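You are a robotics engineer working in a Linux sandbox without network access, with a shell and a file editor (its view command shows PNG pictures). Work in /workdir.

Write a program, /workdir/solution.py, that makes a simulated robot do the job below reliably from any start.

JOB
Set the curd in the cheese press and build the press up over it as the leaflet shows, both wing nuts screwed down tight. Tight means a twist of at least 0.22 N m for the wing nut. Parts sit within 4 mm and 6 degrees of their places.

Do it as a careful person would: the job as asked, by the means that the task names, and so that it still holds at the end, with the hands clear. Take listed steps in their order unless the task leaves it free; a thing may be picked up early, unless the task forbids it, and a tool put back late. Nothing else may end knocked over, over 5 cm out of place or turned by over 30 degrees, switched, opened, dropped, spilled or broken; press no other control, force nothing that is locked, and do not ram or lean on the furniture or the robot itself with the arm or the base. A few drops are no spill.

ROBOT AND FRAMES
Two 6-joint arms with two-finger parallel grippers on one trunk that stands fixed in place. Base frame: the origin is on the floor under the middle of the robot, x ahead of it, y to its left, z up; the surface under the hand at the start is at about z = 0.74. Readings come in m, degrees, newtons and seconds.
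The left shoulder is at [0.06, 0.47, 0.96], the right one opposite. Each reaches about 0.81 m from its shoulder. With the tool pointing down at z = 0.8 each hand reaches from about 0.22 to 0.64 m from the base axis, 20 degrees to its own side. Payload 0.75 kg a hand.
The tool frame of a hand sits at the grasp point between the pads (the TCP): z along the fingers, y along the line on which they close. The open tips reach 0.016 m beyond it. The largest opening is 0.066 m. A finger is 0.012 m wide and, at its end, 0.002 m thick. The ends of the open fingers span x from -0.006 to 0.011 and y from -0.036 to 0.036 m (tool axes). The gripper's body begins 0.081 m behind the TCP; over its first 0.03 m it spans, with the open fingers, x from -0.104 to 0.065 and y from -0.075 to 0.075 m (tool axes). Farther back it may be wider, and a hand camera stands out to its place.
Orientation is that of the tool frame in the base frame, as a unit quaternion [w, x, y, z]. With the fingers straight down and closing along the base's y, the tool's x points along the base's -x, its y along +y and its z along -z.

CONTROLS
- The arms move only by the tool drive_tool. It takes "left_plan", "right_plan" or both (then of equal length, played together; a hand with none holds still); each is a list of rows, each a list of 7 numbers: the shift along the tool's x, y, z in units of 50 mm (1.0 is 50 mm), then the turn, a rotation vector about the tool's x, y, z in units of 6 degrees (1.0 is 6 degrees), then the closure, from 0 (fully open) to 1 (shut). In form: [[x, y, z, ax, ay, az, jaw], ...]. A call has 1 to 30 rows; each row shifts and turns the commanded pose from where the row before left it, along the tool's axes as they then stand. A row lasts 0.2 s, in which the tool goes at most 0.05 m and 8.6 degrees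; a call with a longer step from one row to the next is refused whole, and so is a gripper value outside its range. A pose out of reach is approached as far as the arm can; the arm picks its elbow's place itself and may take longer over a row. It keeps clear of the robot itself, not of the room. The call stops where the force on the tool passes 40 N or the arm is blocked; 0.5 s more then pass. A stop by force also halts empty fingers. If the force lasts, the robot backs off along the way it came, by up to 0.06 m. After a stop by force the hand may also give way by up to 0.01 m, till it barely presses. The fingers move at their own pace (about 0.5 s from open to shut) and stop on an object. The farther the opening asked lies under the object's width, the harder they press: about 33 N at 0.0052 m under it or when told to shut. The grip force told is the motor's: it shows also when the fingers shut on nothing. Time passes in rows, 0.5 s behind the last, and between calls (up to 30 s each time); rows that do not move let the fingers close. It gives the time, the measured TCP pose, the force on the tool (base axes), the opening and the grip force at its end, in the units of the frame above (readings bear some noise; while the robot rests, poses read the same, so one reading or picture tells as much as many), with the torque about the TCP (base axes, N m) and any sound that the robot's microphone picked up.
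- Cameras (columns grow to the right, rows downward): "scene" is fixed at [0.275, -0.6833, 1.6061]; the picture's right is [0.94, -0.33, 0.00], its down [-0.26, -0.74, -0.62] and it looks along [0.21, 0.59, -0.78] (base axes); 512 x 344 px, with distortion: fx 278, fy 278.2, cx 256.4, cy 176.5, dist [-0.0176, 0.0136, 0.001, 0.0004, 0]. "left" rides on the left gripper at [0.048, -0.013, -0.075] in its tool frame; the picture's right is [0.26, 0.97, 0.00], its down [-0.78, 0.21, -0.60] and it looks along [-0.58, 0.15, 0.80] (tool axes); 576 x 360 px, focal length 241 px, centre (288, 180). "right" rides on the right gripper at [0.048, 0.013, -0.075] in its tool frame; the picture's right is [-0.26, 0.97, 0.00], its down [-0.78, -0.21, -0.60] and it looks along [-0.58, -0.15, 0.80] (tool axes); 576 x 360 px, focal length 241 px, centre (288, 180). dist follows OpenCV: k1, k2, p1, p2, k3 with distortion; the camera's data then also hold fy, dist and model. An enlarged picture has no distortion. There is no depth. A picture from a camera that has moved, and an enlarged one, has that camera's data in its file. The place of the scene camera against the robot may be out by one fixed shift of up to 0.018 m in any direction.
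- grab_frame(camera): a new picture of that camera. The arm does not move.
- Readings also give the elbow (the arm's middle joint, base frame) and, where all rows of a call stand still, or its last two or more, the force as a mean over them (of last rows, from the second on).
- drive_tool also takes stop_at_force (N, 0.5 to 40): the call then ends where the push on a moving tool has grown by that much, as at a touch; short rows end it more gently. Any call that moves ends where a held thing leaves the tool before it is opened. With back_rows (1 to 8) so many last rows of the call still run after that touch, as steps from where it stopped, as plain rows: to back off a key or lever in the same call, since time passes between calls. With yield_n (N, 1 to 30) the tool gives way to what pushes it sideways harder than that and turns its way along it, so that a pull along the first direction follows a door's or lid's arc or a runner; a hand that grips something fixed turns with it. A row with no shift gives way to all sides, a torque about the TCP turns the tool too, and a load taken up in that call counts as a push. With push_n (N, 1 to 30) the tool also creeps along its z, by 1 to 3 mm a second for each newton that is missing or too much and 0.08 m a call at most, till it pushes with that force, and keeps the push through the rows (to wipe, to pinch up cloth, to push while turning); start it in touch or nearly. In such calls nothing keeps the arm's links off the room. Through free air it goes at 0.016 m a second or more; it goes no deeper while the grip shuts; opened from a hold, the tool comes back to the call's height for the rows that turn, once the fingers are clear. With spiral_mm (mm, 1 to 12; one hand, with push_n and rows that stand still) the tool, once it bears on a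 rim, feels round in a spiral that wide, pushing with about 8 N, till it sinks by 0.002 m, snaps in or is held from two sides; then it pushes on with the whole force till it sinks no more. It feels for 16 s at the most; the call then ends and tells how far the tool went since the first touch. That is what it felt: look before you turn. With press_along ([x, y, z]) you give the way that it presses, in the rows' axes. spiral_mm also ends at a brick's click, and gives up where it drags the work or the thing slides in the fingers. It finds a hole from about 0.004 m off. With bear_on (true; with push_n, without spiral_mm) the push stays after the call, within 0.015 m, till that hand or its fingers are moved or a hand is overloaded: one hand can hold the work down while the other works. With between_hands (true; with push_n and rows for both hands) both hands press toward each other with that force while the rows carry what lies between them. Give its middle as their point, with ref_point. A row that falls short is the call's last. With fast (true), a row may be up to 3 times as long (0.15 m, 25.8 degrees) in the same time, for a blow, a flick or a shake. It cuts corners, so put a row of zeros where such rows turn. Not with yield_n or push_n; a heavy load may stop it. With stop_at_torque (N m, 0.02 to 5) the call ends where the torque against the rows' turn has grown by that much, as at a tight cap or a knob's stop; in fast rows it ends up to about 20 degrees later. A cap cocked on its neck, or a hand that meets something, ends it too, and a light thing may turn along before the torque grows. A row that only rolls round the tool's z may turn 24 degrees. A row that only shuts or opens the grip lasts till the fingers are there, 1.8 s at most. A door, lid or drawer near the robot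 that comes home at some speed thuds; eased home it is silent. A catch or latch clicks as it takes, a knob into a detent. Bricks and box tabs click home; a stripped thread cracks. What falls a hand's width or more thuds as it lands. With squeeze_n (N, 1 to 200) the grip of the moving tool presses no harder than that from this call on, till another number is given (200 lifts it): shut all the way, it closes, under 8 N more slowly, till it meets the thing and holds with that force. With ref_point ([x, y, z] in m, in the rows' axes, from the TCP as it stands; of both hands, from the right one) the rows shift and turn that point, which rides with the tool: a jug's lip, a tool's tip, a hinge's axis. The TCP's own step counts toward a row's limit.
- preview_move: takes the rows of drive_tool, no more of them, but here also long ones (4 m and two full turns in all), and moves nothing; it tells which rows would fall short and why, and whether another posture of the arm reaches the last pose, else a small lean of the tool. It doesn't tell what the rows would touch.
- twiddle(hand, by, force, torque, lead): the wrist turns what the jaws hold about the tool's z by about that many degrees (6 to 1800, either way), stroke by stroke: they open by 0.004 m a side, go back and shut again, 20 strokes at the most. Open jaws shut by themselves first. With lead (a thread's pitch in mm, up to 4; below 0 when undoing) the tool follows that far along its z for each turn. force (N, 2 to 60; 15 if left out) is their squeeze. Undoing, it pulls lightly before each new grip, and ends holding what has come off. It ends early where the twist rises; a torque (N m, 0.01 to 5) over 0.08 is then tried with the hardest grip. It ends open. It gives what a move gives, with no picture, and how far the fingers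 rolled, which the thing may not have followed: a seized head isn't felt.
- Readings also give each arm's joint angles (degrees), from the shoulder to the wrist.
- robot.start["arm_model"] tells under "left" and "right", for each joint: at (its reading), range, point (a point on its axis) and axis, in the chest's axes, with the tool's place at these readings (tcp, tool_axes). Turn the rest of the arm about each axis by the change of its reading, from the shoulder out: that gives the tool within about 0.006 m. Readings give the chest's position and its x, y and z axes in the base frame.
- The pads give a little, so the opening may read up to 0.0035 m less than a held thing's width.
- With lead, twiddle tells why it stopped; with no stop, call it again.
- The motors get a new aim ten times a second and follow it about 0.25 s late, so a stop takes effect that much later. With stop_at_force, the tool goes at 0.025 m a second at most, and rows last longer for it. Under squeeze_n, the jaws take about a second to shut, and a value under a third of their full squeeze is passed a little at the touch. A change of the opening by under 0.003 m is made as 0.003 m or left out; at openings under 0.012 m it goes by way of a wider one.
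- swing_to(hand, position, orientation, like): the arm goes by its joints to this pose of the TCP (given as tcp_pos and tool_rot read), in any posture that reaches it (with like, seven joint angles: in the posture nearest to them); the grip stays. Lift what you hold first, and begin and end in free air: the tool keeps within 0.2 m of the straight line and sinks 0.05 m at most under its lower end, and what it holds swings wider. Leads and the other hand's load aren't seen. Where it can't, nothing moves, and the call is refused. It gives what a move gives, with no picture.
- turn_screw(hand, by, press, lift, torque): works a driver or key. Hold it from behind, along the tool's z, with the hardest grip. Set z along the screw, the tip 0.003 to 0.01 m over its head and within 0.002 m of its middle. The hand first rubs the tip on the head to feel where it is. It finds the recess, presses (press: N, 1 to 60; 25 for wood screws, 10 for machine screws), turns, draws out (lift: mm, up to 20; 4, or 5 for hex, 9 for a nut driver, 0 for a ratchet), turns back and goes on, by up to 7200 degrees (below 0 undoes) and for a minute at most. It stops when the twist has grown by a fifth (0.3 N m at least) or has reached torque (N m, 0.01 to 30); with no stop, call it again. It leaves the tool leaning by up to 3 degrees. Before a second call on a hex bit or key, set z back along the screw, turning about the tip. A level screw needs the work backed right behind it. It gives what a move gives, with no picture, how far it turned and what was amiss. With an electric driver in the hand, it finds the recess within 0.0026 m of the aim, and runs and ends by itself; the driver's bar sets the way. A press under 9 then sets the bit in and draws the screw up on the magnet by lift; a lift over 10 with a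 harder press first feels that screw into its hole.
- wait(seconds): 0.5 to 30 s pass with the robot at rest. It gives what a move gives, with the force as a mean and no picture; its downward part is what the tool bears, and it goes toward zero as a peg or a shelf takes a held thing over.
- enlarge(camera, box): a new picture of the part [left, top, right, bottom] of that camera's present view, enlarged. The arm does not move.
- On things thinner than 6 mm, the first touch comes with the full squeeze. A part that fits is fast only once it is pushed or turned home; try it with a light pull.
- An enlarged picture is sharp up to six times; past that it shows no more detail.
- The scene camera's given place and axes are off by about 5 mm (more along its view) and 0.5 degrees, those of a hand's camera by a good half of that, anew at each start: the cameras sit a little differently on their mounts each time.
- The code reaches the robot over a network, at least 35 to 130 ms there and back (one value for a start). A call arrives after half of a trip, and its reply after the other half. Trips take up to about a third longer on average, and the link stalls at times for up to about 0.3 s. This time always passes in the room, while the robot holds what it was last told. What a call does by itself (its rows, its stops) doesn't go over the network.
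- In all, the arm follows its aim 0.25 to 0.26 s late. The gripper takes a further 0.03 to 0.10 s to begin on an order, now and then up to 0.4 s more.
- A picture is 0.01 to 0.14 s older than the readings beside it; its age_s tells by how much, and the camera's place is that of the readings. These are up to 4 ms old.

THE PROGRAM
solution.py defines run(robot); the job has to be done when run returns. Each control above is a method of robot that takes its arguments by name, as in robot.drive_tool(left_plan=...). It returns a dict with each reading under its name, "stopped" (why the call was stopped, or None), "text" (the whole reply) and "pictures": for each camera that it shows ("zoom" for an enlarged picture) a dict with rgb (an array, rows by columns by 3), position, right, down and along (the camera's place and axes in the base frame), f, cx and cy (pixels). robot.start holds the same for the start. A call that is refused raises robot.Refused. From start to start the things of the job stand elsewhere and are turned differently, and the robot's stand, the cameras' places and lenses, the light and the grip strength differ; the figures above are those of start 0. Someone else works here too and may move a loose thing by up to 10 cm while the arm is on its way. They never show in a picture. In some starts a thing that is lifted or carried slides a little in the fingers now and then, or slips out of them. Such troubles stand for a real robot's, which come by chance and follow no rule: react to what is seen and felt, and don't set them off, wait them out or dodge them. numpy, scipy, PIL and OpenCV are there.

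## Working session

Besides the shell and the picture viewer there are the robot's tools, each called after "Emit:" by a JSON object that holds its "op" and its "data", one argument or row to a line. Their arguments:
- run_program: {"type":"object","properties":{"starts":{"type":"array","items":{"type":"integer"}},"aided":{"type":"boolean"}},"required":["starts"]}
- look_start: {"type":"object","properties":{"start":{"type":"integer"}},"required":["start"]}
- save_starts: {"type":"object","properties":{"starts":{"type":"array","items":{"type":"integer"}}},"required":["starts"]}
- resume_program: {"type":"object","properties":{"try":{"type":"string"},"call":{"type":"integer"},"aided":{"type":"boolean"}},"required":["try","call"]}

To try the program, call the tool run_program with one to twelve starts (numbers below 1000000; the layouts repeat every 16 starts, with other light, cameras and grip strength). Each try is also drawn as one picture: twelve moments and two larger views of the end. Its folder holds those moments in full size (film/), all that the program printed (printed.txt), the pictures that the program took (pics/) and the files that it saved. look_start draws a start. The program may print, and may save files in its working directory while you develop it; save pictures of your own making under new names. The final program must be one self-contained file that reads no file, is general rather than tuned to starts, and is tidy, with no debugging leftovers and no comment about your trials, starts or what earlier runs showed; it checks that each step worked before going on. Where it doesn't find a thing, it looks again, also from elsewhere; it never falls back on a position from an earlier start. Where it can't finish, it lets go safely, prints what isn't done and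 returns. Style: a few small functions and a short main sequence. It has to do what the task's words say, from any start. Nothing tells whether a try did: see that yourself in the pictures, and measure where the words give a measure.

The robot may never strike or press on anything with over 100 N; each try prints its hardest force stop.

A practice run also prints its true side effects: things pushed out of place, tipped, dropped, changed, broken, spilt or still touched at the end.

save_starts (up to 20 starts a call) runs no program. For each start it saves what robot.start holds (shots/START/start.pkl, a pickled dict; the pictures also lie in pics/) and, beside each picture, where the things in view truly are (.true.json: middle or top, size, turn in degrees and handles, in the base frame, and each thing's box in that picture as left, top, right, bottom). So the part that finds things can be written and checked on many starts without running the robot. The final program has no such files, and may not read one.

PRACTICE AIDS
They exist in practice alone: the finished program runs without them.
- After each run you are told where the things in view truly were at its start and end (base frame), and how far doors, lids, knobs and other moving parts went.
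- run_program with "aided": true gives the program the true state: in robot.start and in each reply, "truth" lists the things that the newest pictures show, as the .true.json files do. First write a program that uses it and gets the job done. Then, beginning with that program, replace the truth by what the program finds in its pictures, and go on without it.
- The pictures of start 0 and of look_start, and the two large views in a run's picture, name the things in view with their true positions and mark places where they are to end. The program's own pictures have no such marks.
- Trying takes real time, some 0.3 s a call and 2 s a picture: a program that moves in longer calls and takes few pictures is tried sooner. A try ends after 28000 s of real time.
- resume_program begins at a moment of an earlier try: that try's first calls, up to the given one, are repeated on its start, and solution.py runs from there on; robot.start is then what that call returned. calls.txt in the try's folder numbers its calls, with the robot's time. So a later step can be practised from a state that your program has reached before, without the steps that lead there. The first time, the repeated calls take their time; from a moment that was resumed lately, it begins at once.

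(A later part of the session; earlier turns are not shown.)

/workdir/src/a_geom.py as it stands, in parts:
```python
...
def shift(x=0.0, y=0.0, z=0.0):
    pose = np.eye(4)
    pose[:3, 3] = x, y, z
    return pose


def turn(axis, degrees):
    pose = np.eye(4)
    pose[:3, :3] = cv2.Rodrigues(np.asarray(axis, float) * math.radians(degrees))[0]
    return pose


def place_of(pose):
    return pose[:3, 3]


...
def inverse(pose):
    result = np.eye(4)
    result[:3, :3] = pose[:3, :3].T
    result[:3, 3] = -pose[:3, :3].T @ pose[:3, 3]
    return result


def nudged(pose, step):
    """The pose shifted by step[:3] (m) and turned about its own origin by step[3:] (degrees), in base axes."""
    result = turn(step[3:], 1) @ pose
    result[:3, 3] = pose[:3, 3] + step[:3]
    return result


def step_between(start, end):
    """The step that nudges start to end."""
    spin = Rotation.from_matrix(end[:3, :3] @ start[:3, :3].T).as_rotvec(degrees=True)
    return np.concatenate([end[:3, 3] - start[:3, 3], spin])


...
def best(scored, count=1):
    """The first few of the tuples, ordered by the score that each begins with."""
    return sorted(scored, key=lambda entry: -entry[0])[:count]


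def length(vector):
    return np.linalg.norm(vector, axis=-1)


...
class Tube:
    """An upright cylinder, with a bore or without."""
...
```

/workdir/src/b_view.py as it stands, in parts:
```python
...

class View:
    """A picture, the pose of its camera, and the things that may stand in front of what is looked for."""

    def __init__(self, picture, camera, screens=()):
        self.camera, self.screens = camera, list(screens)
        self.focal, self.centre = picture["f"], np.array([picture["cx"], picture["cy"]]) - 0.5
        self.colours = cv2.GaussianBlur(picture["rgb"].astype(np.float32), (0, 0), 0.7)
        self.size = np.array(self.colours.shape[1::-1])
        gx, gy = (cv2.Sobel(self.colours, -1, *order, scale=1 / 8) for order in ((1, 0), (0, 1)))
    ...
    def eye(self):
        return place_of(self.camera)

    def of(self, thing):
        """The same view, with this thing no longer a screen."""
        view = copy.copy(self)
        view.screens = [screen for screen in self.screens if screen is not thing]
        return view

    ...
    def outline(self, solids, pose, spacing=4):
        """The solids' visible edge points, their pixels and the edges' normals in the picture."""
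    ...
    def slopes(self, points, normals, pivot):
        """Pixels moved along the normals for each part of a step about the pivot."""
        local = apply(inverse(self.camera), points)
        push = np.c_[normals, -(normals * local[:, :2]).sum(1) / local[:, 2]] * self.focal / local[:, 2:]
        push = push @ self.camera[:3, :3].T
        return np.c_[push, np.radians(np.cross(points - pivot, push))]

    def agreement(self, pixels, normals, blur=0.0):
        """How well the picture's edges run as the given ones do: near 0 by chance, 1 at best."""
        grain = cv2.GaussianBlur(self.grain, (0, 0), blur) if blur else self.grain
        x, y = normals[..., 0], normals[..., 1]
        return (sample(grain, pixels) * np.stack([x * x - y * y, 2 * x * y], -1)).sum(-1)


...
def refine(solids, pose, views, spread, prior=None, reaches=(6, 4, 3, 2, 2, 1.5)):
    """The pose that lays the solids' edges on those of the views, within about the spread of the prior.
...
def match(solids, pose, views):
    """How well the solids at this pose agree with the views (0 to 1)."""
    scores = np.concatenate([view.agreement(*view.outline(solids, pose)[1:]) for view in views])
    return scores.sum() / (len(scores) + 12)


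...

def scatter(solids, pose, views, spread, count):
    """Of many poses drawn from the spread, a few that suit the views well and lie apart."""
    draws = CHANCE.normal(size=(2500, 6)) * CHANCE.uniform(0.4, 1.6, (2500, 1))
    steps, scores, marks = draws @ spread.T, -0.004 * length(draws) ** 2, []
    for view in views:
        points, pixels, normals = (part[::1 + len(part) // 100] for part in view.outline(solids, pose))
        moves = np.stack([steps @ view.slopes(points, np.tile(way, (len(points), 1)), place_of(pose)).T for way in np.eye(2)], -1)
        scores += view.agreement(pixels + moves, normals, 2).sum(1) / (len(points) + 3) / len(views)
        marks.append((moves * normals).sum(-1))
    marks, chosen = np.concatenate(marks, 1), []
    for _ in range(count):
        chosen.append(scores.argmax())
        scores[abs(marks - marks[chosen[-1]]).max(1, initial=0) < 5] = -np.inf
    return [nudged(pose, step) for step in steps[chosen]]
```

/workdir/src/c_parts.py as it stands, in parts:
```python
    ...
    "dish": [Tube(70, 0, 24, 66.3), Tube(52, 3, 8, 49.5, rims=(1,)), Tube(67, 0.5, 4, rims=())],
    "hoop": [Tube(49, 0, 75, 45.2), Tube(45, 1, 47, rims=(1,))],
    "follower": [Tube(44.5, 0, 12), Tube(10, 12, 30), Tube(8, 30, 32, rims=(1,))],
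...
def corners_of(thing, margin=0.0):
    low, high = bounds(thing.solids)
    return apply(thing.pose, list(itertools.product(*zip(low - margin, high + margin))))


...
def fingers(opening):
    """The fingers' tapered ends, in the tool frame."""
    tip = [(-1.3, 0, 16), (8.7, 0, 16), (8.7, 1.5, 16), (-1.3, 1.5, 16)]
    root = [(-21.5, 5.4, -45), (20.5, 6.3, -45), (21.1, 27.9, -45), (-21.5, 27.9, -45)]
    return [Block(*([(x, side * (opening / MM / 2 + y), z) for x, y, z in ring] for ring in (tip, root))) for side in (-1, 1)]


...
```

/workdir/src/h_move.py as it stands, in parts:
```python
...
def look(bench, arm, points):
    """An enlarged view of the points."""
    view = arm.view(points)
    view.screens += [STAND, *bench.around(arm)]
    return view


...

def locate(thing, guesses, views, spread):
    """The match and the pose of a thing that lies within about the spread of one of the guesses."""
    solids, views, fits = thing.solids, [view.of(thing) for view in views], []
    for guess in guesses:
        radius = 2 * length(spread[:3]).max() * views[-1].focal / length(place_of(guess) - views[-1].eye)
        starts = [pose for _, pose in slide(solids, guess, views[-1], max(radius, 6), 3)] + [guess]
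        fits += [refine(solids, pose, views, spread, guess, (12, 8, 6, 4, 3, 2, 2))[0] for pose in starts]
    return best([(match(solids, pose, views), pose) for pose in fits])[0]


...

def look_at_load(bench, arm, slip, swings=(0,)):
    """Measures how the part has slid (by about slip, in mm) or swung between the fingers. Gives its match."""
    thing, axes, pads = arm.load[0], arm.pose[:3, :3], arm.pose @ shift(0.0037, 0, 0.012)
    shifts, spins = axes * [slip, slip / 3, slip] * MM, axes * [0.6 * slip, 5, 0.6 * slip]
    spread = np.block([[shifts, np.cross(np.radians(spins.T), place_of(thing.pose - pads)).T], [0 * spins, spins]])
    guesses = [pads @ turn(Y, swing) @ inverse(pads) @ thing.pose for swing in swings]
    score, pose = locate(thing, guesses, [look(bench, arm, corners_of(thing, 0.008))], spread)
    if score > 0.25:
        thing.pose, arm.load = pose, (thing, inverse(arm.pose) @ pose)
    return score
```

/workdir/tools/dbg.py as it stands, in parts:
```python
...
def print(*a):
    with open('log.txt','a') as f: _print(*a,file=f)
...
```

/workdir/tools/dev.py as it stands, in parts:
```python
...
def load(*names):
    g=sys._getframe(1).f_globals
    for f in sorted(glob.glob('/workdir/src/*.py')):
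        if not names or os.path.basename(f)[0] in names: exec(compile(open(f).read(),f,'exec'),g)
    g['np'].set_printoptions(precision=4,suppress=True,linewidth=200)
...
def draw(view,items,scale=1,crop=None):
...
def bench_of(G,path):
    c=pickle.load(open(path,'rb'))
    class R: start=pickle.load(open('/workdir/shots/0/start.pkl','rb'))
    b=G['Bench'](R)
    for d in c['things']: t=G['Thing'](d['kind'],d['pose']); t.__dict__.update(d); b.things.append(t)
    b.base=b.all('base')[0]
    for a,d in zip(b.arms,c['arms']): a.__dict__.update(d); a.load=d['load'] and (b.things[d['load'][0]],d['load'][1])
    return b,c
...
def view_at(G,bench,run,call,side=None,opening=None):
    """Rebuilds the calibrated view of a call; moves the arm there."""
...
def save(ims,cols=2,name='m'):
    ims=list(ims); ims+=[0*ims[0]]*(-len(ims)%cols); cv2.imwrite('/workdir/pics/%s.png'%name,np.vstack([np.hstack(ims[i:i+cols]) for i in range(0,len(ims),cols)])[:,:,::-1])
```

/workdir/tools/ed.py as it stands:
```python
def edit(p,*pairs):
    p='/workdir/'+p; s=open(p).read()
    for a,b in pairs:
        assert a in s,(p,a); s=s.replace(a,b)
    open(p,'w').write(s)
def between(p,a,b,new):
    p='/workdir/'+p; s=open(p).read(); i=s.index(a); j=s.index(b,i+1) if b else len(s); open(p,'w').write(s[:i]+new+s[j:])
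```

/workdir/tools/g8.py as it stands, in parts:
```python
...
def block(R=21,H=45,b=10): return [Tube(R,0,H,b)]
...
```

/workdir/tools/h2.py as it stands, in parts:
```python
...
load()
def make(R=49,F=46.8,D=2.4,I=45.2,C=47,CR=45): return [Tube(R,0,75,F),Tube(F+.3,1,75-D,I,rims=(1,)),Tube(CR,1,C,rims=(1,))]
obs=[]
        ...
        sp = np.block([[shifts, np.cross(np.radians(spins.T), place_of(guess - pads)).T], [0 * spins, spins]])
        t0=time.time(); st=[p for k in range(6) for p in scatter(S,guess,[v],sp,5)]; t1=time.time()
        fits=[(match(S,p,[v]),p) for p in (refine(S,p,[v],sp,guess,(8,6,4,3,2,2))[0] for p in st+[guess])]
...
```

View /workdir/pics/m.png

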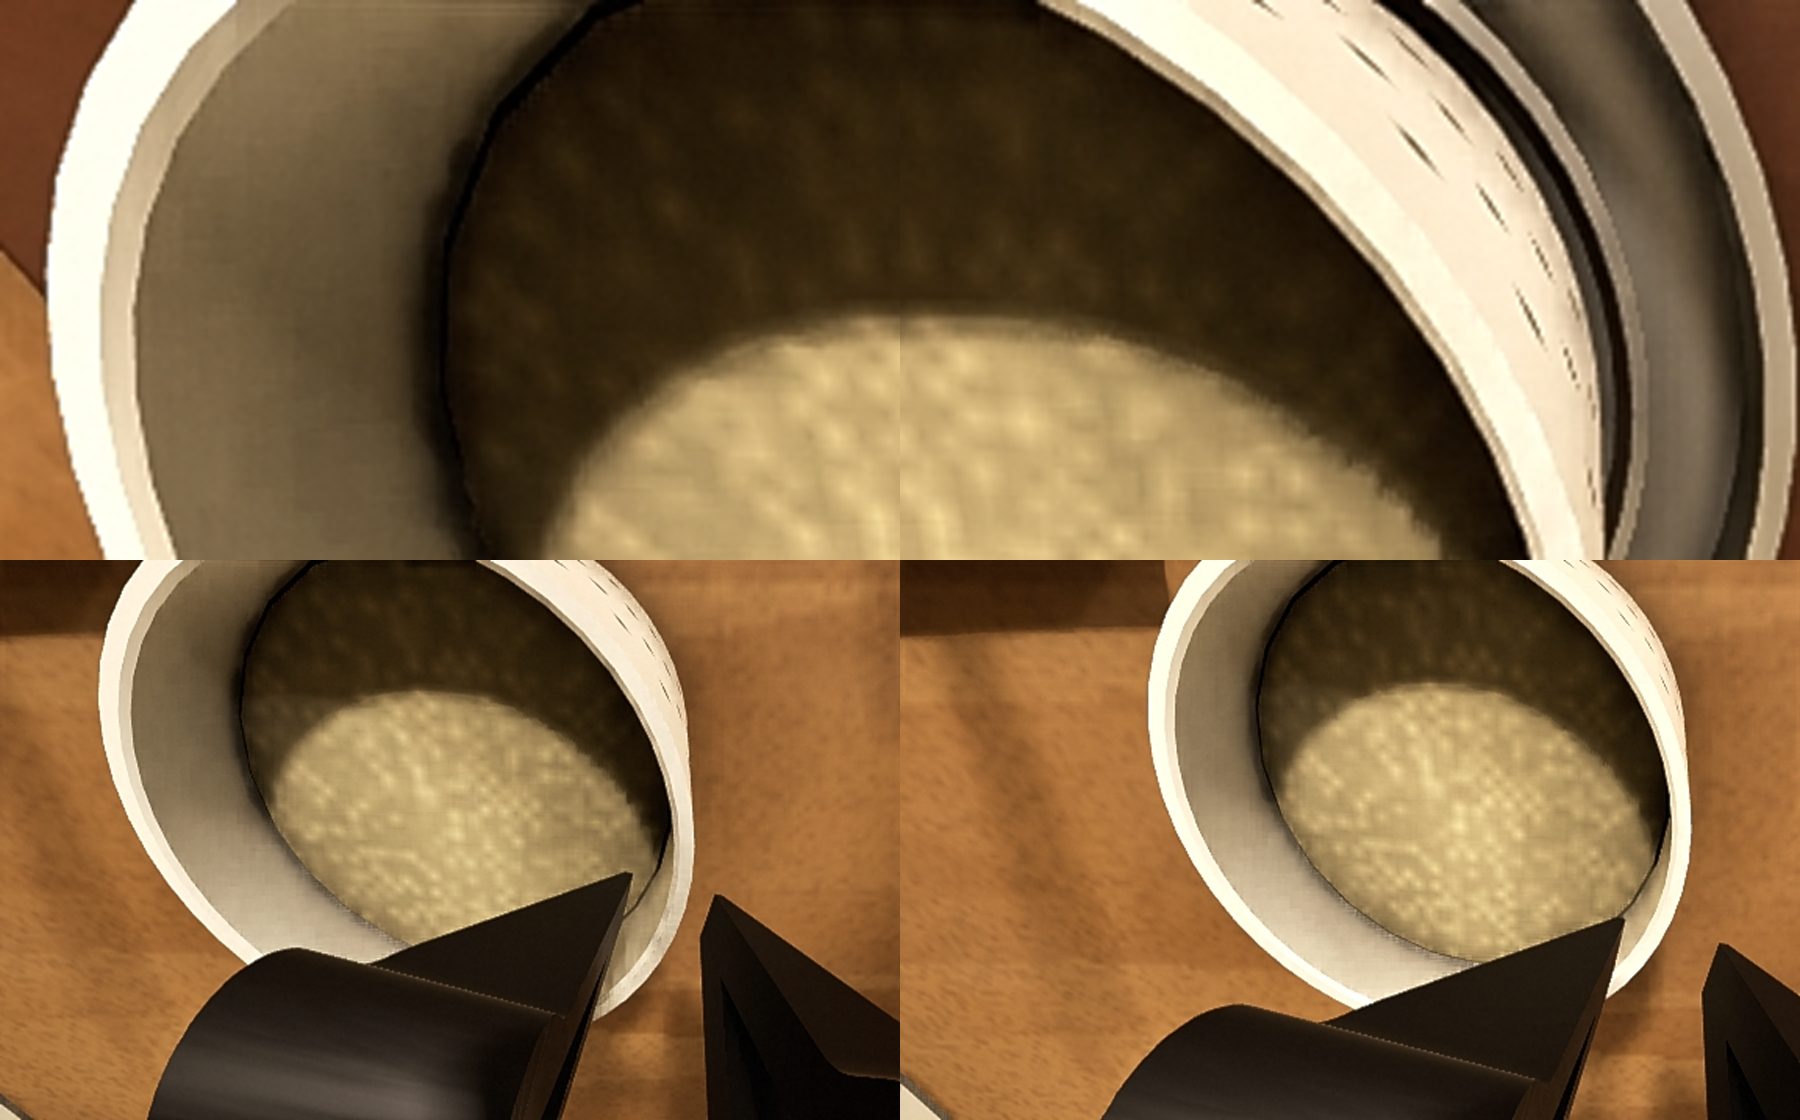

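```bash
cd /workdir && sed -i 's/F=46.8,D=2.4,I=45.2/F=46.1,D=1,I=45.1/g; s/for k in range(6) for p/for k in range(2) for p/' tools/h2.py && OMP_NUM_THREADS=1 python3 tools/h2.py
```

```text
028_start5 287 ['0.79', '0.64', '0.64', '0.64', '0.64', '0.61'] [ 0.   0.5  1.6 -0.5  0.1 -0. ] 0.04 0.49
028_start5 291 ['0.79', '0.79', '0.79', '0.79', '0.79', '0.64'] [ 0.   0.5  1.6 -0.5  0.1 -0. ] 0.04 0.47
028_start5 302 ['0.78', '0.78', '0.78', '0.78', '0.63', '0.63'] [ 0.   0.5  1.6 -0.4  0.1  0. ] 0.04 0.48
028_start5 326 ['0.80', '0.61', '0.61', '0.60', '0.58', '0.56'] [-0.   0.6  2.6 -0.4  0.3 -0.1] 0.04 0.46
028_start5 428 ['0.78', '0.78', '0.78', '0.69', '0.68', '0.68'] [ 0.1  0.4  0.8 -0.4  0.1  0.1] 0.04 0.47
028_start5 432 ['0.78', '0.78', '0.78', '0.78', '0.78', '0.78'] [ 0.1  0.4  0.8 -0.4  0.1  0.1] 0.04 0.45
028_start1 277 ['0.71', '0.71', '0.71', '0.71', '0.70', '0.70'] [-0.4  0.1  0.2 -0.  -0.1 -0.2] 0.03 0.38
028_start1 281 ['0.70', '0.70', '0.70', '0.70', '0.70', '0.70'] [-0.3  0.   0.2 -0.  -0.1 -0.1] 0.03 0.39
028_start1 290 ['0.68', '0.68', '0.68', '0.68', '0.68', '0.67'] [-0.4  0.   0.2 -0.  -0.4 -0.2] 0.03 0.39
028_start6 350 ['0.56', '0.51', '0.50', '0.49', '0.49', '0.49'] [ 0.5  0.2 -0.5 -0.2  1.6  0.2] 0.04 0.39
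028_start6 354 ['0.62', '0.61', '0.60', '0.59', '0.58', '0.58'] [-0.2  0.3 -0.1  0.1  0.6 -0.1] 0.03 0.39
028_start6 368 ['0.56', '0.55', '0.55', '0.55', '0.55', '0.55'] [ 0.6  0.2 -0.2 -0.1  1.6  0.3] 0.04 0.40
{'F': '46.41+-0.04', 'D': '1.02+-0.06', 'I': '45.39+-0.04', 'C': '46.87+-0.23', 'CR': '45.14+-0.14'}
```

View /workdir/pics/m.png

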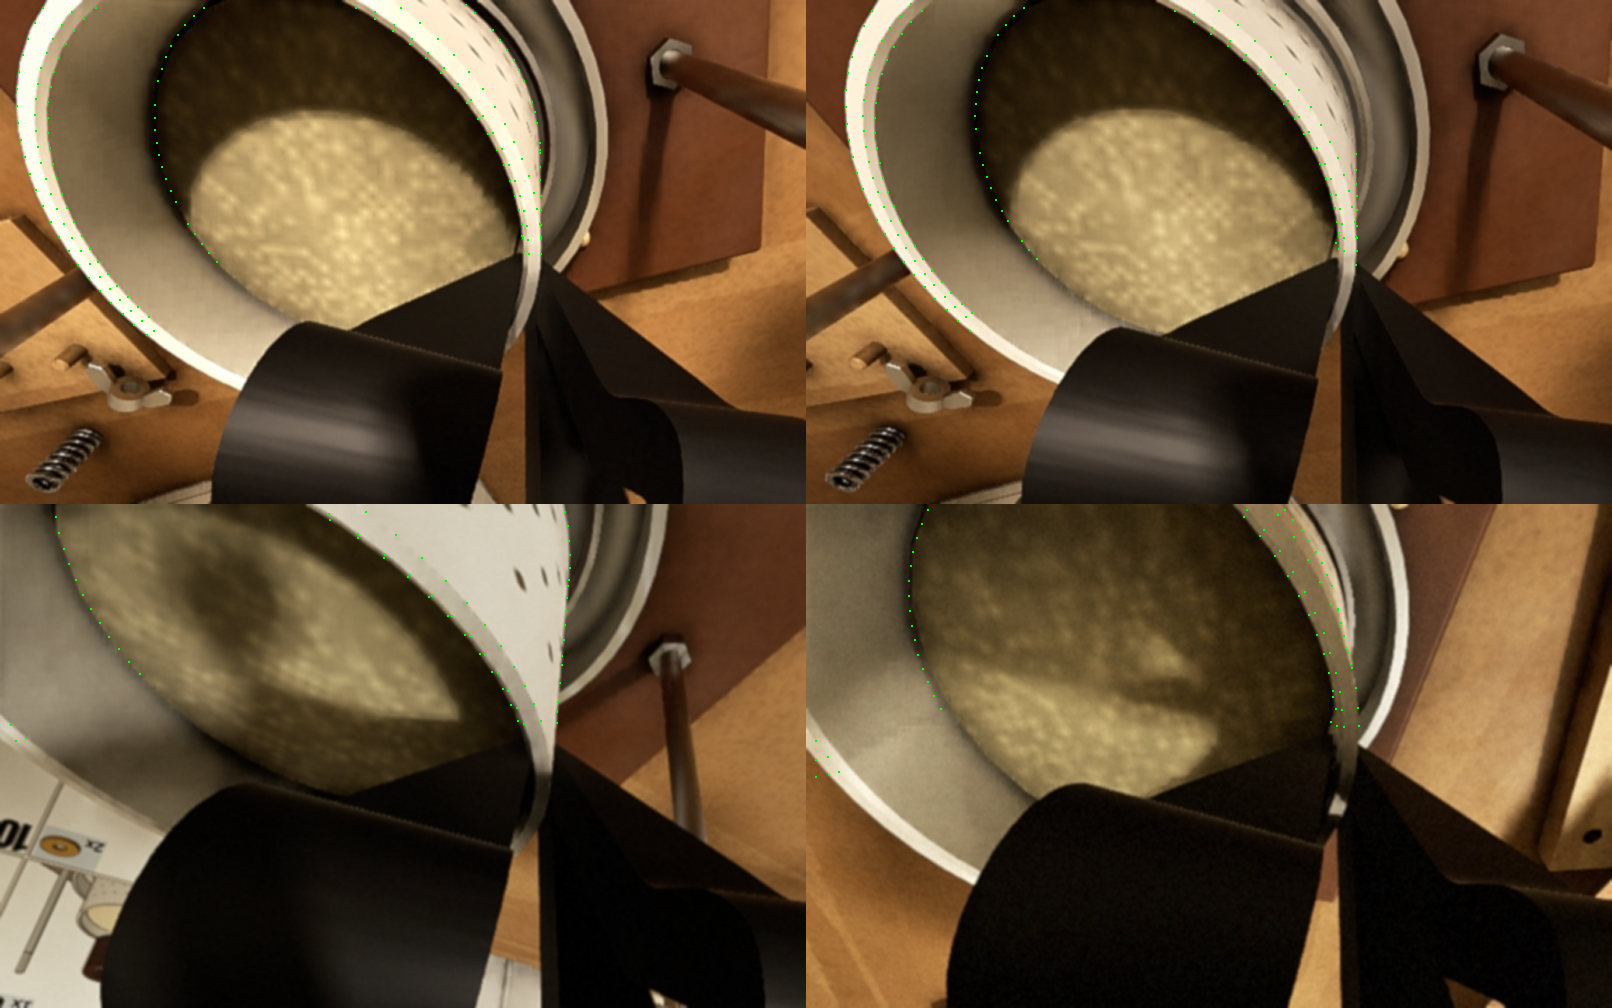

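```bash
cd /workdir && python3 - <<'EOF'
import sys; sys.path.insert(0,'tools')
from ed import *
between('src/b_view.py','def scatter',None,'''def scatter(solids, pose, views, spread):
    """Poses within about the spread that suit the views, with rough scores: the ends of many short random climbs."""
    draws, outlines = np.zeros((40, 6)), [[part[::1 + len(part) // 80] for part in view.outline(solids, pose)] for view in views]
    for reach, blur in ((1.2, 3), (0.5, 2.5), (0.3, 2), (0.15, 1.5)):
        draws = draws[:, None] + reach * CHANCE.normal(size=(len(draws), 25, 6)) * (np.arange(25) > 0)[:, None]
        scores = -SURPRISE * length(draws) ** 2
        for view, (points, pixels, normals) in zip(views, outlines):
            moves = [draws @ (view.slopes(points, way + 0 * normals, place_of(pose)) @ spread).T for way in np.eye(2)]
            scores += view.agreement(pixels + np.stack(moves, -1), normals, blur).sum(-1) / (len(points) + 3) / len(views)
        draws, scores = draws[np.arange(len(draws)), scores.argmax(1)], scores.max(1)
    return [(score, nudged(pose, spread @ draw)) for score, draw in zip(scores, draws)]


def locate(thing, guesses, views, spread, tries=5):
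    """The match and the pose of a thing that lies within about the spread of one of the guesses."""
    solids, views, fits = thing.solids, [view.of(thing) for view in views], []
    starts = [(score, pose, guess) for guess in guesses for score, pose in scatter(solids, guess, views, spread)]
    for _, pose, guess in [(0, guesses[0], guesses[0]), *best(starts, tries)]:
        pose = refine(solids, pose, views, spread, guess, (7, 5, 3, 2, 2))[0]
        score = match(solids, pose, views)
        fits.append((score - SURPRISE * length(np.linalg.solve(spread, step_between(guess, pose))) ** 2, score, pose))
    return best(fits)[0][1:]
''')
edit('src/b_view.py',("class View:","SURPRISE = 0.004  # what a fit has to gain in its match for each squared spread that it strays from the guess\n\n\nclass View:"))
between('src/h_move.py','def locate','# -----','')
edit('src/c_parts.py',('"hoop": [Tube(49, 0, 75, 45.2), Tube','"hoop": [Tube(49, 0, 75, 46.4), Tube(46.7, 1, 74, 45.4, rims=(1,)), Tube'))
between('src/h_move.py','def look_at_load',None,'''def look_at_load(bench, arm, slip, swings=(0,)):
    """Measures how the part has shifted (by about slip, in mm), swung or slid down between the fingers. Gives its match."""
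    thing, axes, pads = arm.load[0], arm.pose[:3, :3], arm.pose @ shift(0.0037, 0, 0.012)
    shifts, spins = axes * [slip, 0.4, slip] * MM, axes * [1, 5, 1]
    spread = np.block([[shifts, np.cross(np.radians(spins.T), place_of(thing.pose - pads)).T], [0 * spins, spins]])
    guesses = [shift(0, 0, -sunk * slip * MM) @ pads @ turn(Y, swing) @ inverse(pads) @ thing.pose for sunk in (0, 2.5, 5) for swing in swings]
    score, pose = locate(thing, guesses, [look(bench, arm, corners_of(thing, 0.01))], spread)
    if score > 0.25:
        thing.pose, arm.load = pose, (thing, inverse(arm.pose) @ pose)
    return score
''')
EOF
cat > tools/h4.py <<'EOF'
# held parts: overlays + robustness of look_at_load
from dev import *
load()
ims=[]; W={'dish':.003,'hoop':.003,'follower':.019,'block':.042,'bar':.033,'spring':.017,'washer':.025,'nut':.04}; rng=np.random.default_rng(1); tot=[]
for f in sorted(glob.glob('runs/028_start[156]/ck*mouth*'),key=lambda f:int(f.split('mouth')[1][:-4])):
    run=f.split('/')[1]; b,c=bench_of(globals(),f); arm=[a for a in b.arms if a.load][0]; t=arm.load[0]
    v,_=view_at(globals(),b,run,c['call'],arm.side,arm.opening); look=lambda *a:v
    old=t.pose; res=[]
    for k in range(4):
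        t.pose=old; s=look_at_load(b,arm,1.5,(0,-10,10)); res.append((s,t.pose))
    s,P=best(res)[0]; errs=[]; t0=time.time()
    pads=arm.pose@shift(.0037,0,.012)
    for k in range(8):
        t.pose=shift(0,0,rng.choice([0,0,.004,.007]))@pads@nudged(np.eye(4),rng.normal(size=6)*[.001,.0003,.001,.7,4,.7])@inverse(pads)@P
        q=look_at_load(b,arm,1.5,(0,-10,10)); d=step_between(P,t.pose)*U; errs.append((length(d[:2]),abs(d[2]),length(d[3:5]),q-s))
    errs=np.array(errs); tot.append(errs)
    print(run,t.kind,'m %.2f'%s,'vs run',(step_between(old,P)*U).round(1),'xy',errs[:,0].round(1),'zmax %.1f'%errs[:,1].max(),'%.1fs'%((time.time()-t0)/8),flush=True)
    ims.append(draw(v.of(t),[(t.solids,P)],1))
print(np.mean(np.concatenate(tot)[:,0]>.7)); save(ims[:12],3); save(ims[12:],3,'m2')
EOF
OMP_NUM_THREADS=1 python3 tools/h4.py
```

```text
028_start1 dish m 0.60 vs run [ 0.1  0.2  0.1  1.3 -0.3 -0. ] xy [1.7 0.9 1.1 1.  1.1 0.6 0.5 0.2] zmax 2.6 0.3s
028_start5 dish m 0.59 vs run [-0.   0.   0.1 -0.2  0.1  0. ] xy [1.8 1.7 2.4 4.5 0.9 0.8 3.4 3.6] zmax 6.1 0.3s
028_start6 dish m 0.57 vs run [-0.   0.2 -0.2  0.2 -0.1  0.1] xy [0.6 0.9 1.7 1.5 0.9 1.5 0.1 0.4] zmax 4.2 0.3s
028_start1 hoop m 0.75 vs run [-0.1  0.   0.2 -0.2  0.7  0.2] xy [1.6 0.3 0.4 0.9 0.1 0.2 0.2 0.6] zmax 2.0 0.4s
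028_start5 hoop m 0.83 vs run [0.1 0.1 0.9 0.1 0.1 0.1] xy [0.1 0.1 0.1 0.  0.  0.  0.1 0.1] zmax 0.1 0.4s
028_start5 hoop m 0.82 vs run [ 0.4 -0.1 -3.1  0.2  0.5  0.3] xy [0.1 0.1 0.  0.  0.  0.1 0.1 0. ] zmax 0.1 0.4s
028_start5 hoop m 0.83 vs run [ 0.8 -0.1 -3.3  0.2  0.9  0.5] xy [0.1 0.1 0.1 0.  0.  0.1 0.1 0.1] zmax 0.1 0.4s
028_start6 hoop m 0.73 vs run [-0.6 -8.3  0.1 -6.3  0.5 -0.4] xy [0.4 0.5 0.2 0.1 0.4 0.2 0.4 0.6] zmax 2.0 0.4s
028_start1 follower m 0.58 vs run [ 0.2 -0.2  0.  -0.3 -0.2 -0. ] xy [0.1 0.4 0.2 0.2 0.2 0.2 0.2 0.2] zmax 0.6 0.3s
028_start5 follower m 0.71 vs run [ 0.  -0.1 -0.1 -0.1  0.1  0. ] xy [0.  0.1 0.1 0.  0.1 0.1 0.2 0. ] zmax 0.1 0.4s
028_start6 follower m 0.62 vs run [ 0.1 -0.  -0.1  0.1 -0.1 -0. ] xy [0.2 0.  0.2 0.  0.1 0.1 0.  0.3] zmax 0.3 0.4s
028_start1 block m 0.70 vs run [-0.1  0.2  0.   0.8  0.8 -0. ] xy [0.1 0.1 0.1 0.  0.1 0.1 0.  0.1] zmax 0.1 0.3s
028_start5 block m 0.77 vs run [ 0.  -0.  -0.1 -0.2 -0.   0. ] xy [0.1 0.1 0.  0.  0.  0.  0.  0.1] zmax 0.2 0.3s
028_start6 block m 0.67 vs run [ 0. -0.  0. -0. -0. -0.] xy [0.1 0.  0.  0.  0.  0.1 0.  0.1] zmax 0.2 0.3s
028_start6 block m 0.66 vs run [ 0.6  1.3  0.9  1.5 -1.3 -0.1] xy [0.2 0.2 0.2 0.2 0.2 0.3 0.1 0.3] zmax 0.2 0.3s
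028_start1 bar m 0.72 vs run [-0.1 -0.   0.2 -0.1  0.  -0. ] xy [1.2 0.9 1.6 0.5 0.8 0.3 0.2 0.2] zmax 0.9 0.2s
028_start5 bar m 0.60 vs run [-0.  -0.1 -0.1 -0.  -0.1  0.1] xy [0.3 0.6 0.1 0.6 1.4 0.2 0.8 0.3] zmax 1.5 0.3s
028_start6 bar m 0.68 vs run [ 0.  -0.1  0.1  0.  -0.1  0. ] xy [1.1 0.4 0.6 1.1 2.1 0.6 0.3 0.1] zmax 0.8 0.3s
028_start1 spring m 0.65 vs run [ 0.7  1.  -2.  -0.3 -0.1  0. ] xy [0.4 0.1 0.6 0.3 0.7 0.2 0.9 0.1] zmax 2.1 0.3s
028_start1 spring m 0.57 vs run [-0.1  0.1  0.2 -0.2 -0.  -0. ] xy [3.6 0.6 2.7 2.8 0.6 0.2 0.7 0.2] zmax 1.8 0.3s
028_start5 spring m 0.69 vs run [ 0.7 -0.1 -2.6  1.8  1.6  0.1] xy [0.5 0.6 1.8 1.4 0.5 0.5 0.5 0.6] zmax 1.8 0.3s
028_start6 spring m 0.56 vs run [ 0.2 -0.   0.  -0.4 -0.1 -0. ] xy [0.7 0.2 0.2 1.1 0.1 0.3 0.1 0.4] zmax 1.3 0.3s
028_start1 spring m 0.67 vs run [-0.2 -0.4 -0.6 -4.1  3.5  0. ] xy [0.1 0.5 0.2 0.4 0.2 0.1 0.2 0.1] zmax 0.5 0.2s
028_start1 bar m 0.71 vs run [-0.   0.   0.1 -0.1  0.   0. ] xy [1.2 0.6 0.3 1.6 0.5 0.2 1.3 1. ] zmax 2.3 0.2s
028_start1 washer m 0.79 vs run [0.  0.  0.  0.2 0.1 0. ] xy [0.1 0.1 0.1 0.  0.4 0.1 0.1 0.1] zmax 1.4 0.3s
028_start1 washer m 0.81 vs run [-0.  -0.   0.1 -0.3 -0.  -0. ] xy [0.2 0.4 0.1 0.2 0.2 0.3 0.2 0.2] zmax 0.7 0.4s
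028_start1 nut m 0.65 vs run [-0.2 -0.6  0.2 -0.2  0.3 -0.1] xy [0.2 0.2 0.2 0.3 0.3 0.6 0.2 1.2] zmax 0.4 0.4s
0.19907407407407407
```

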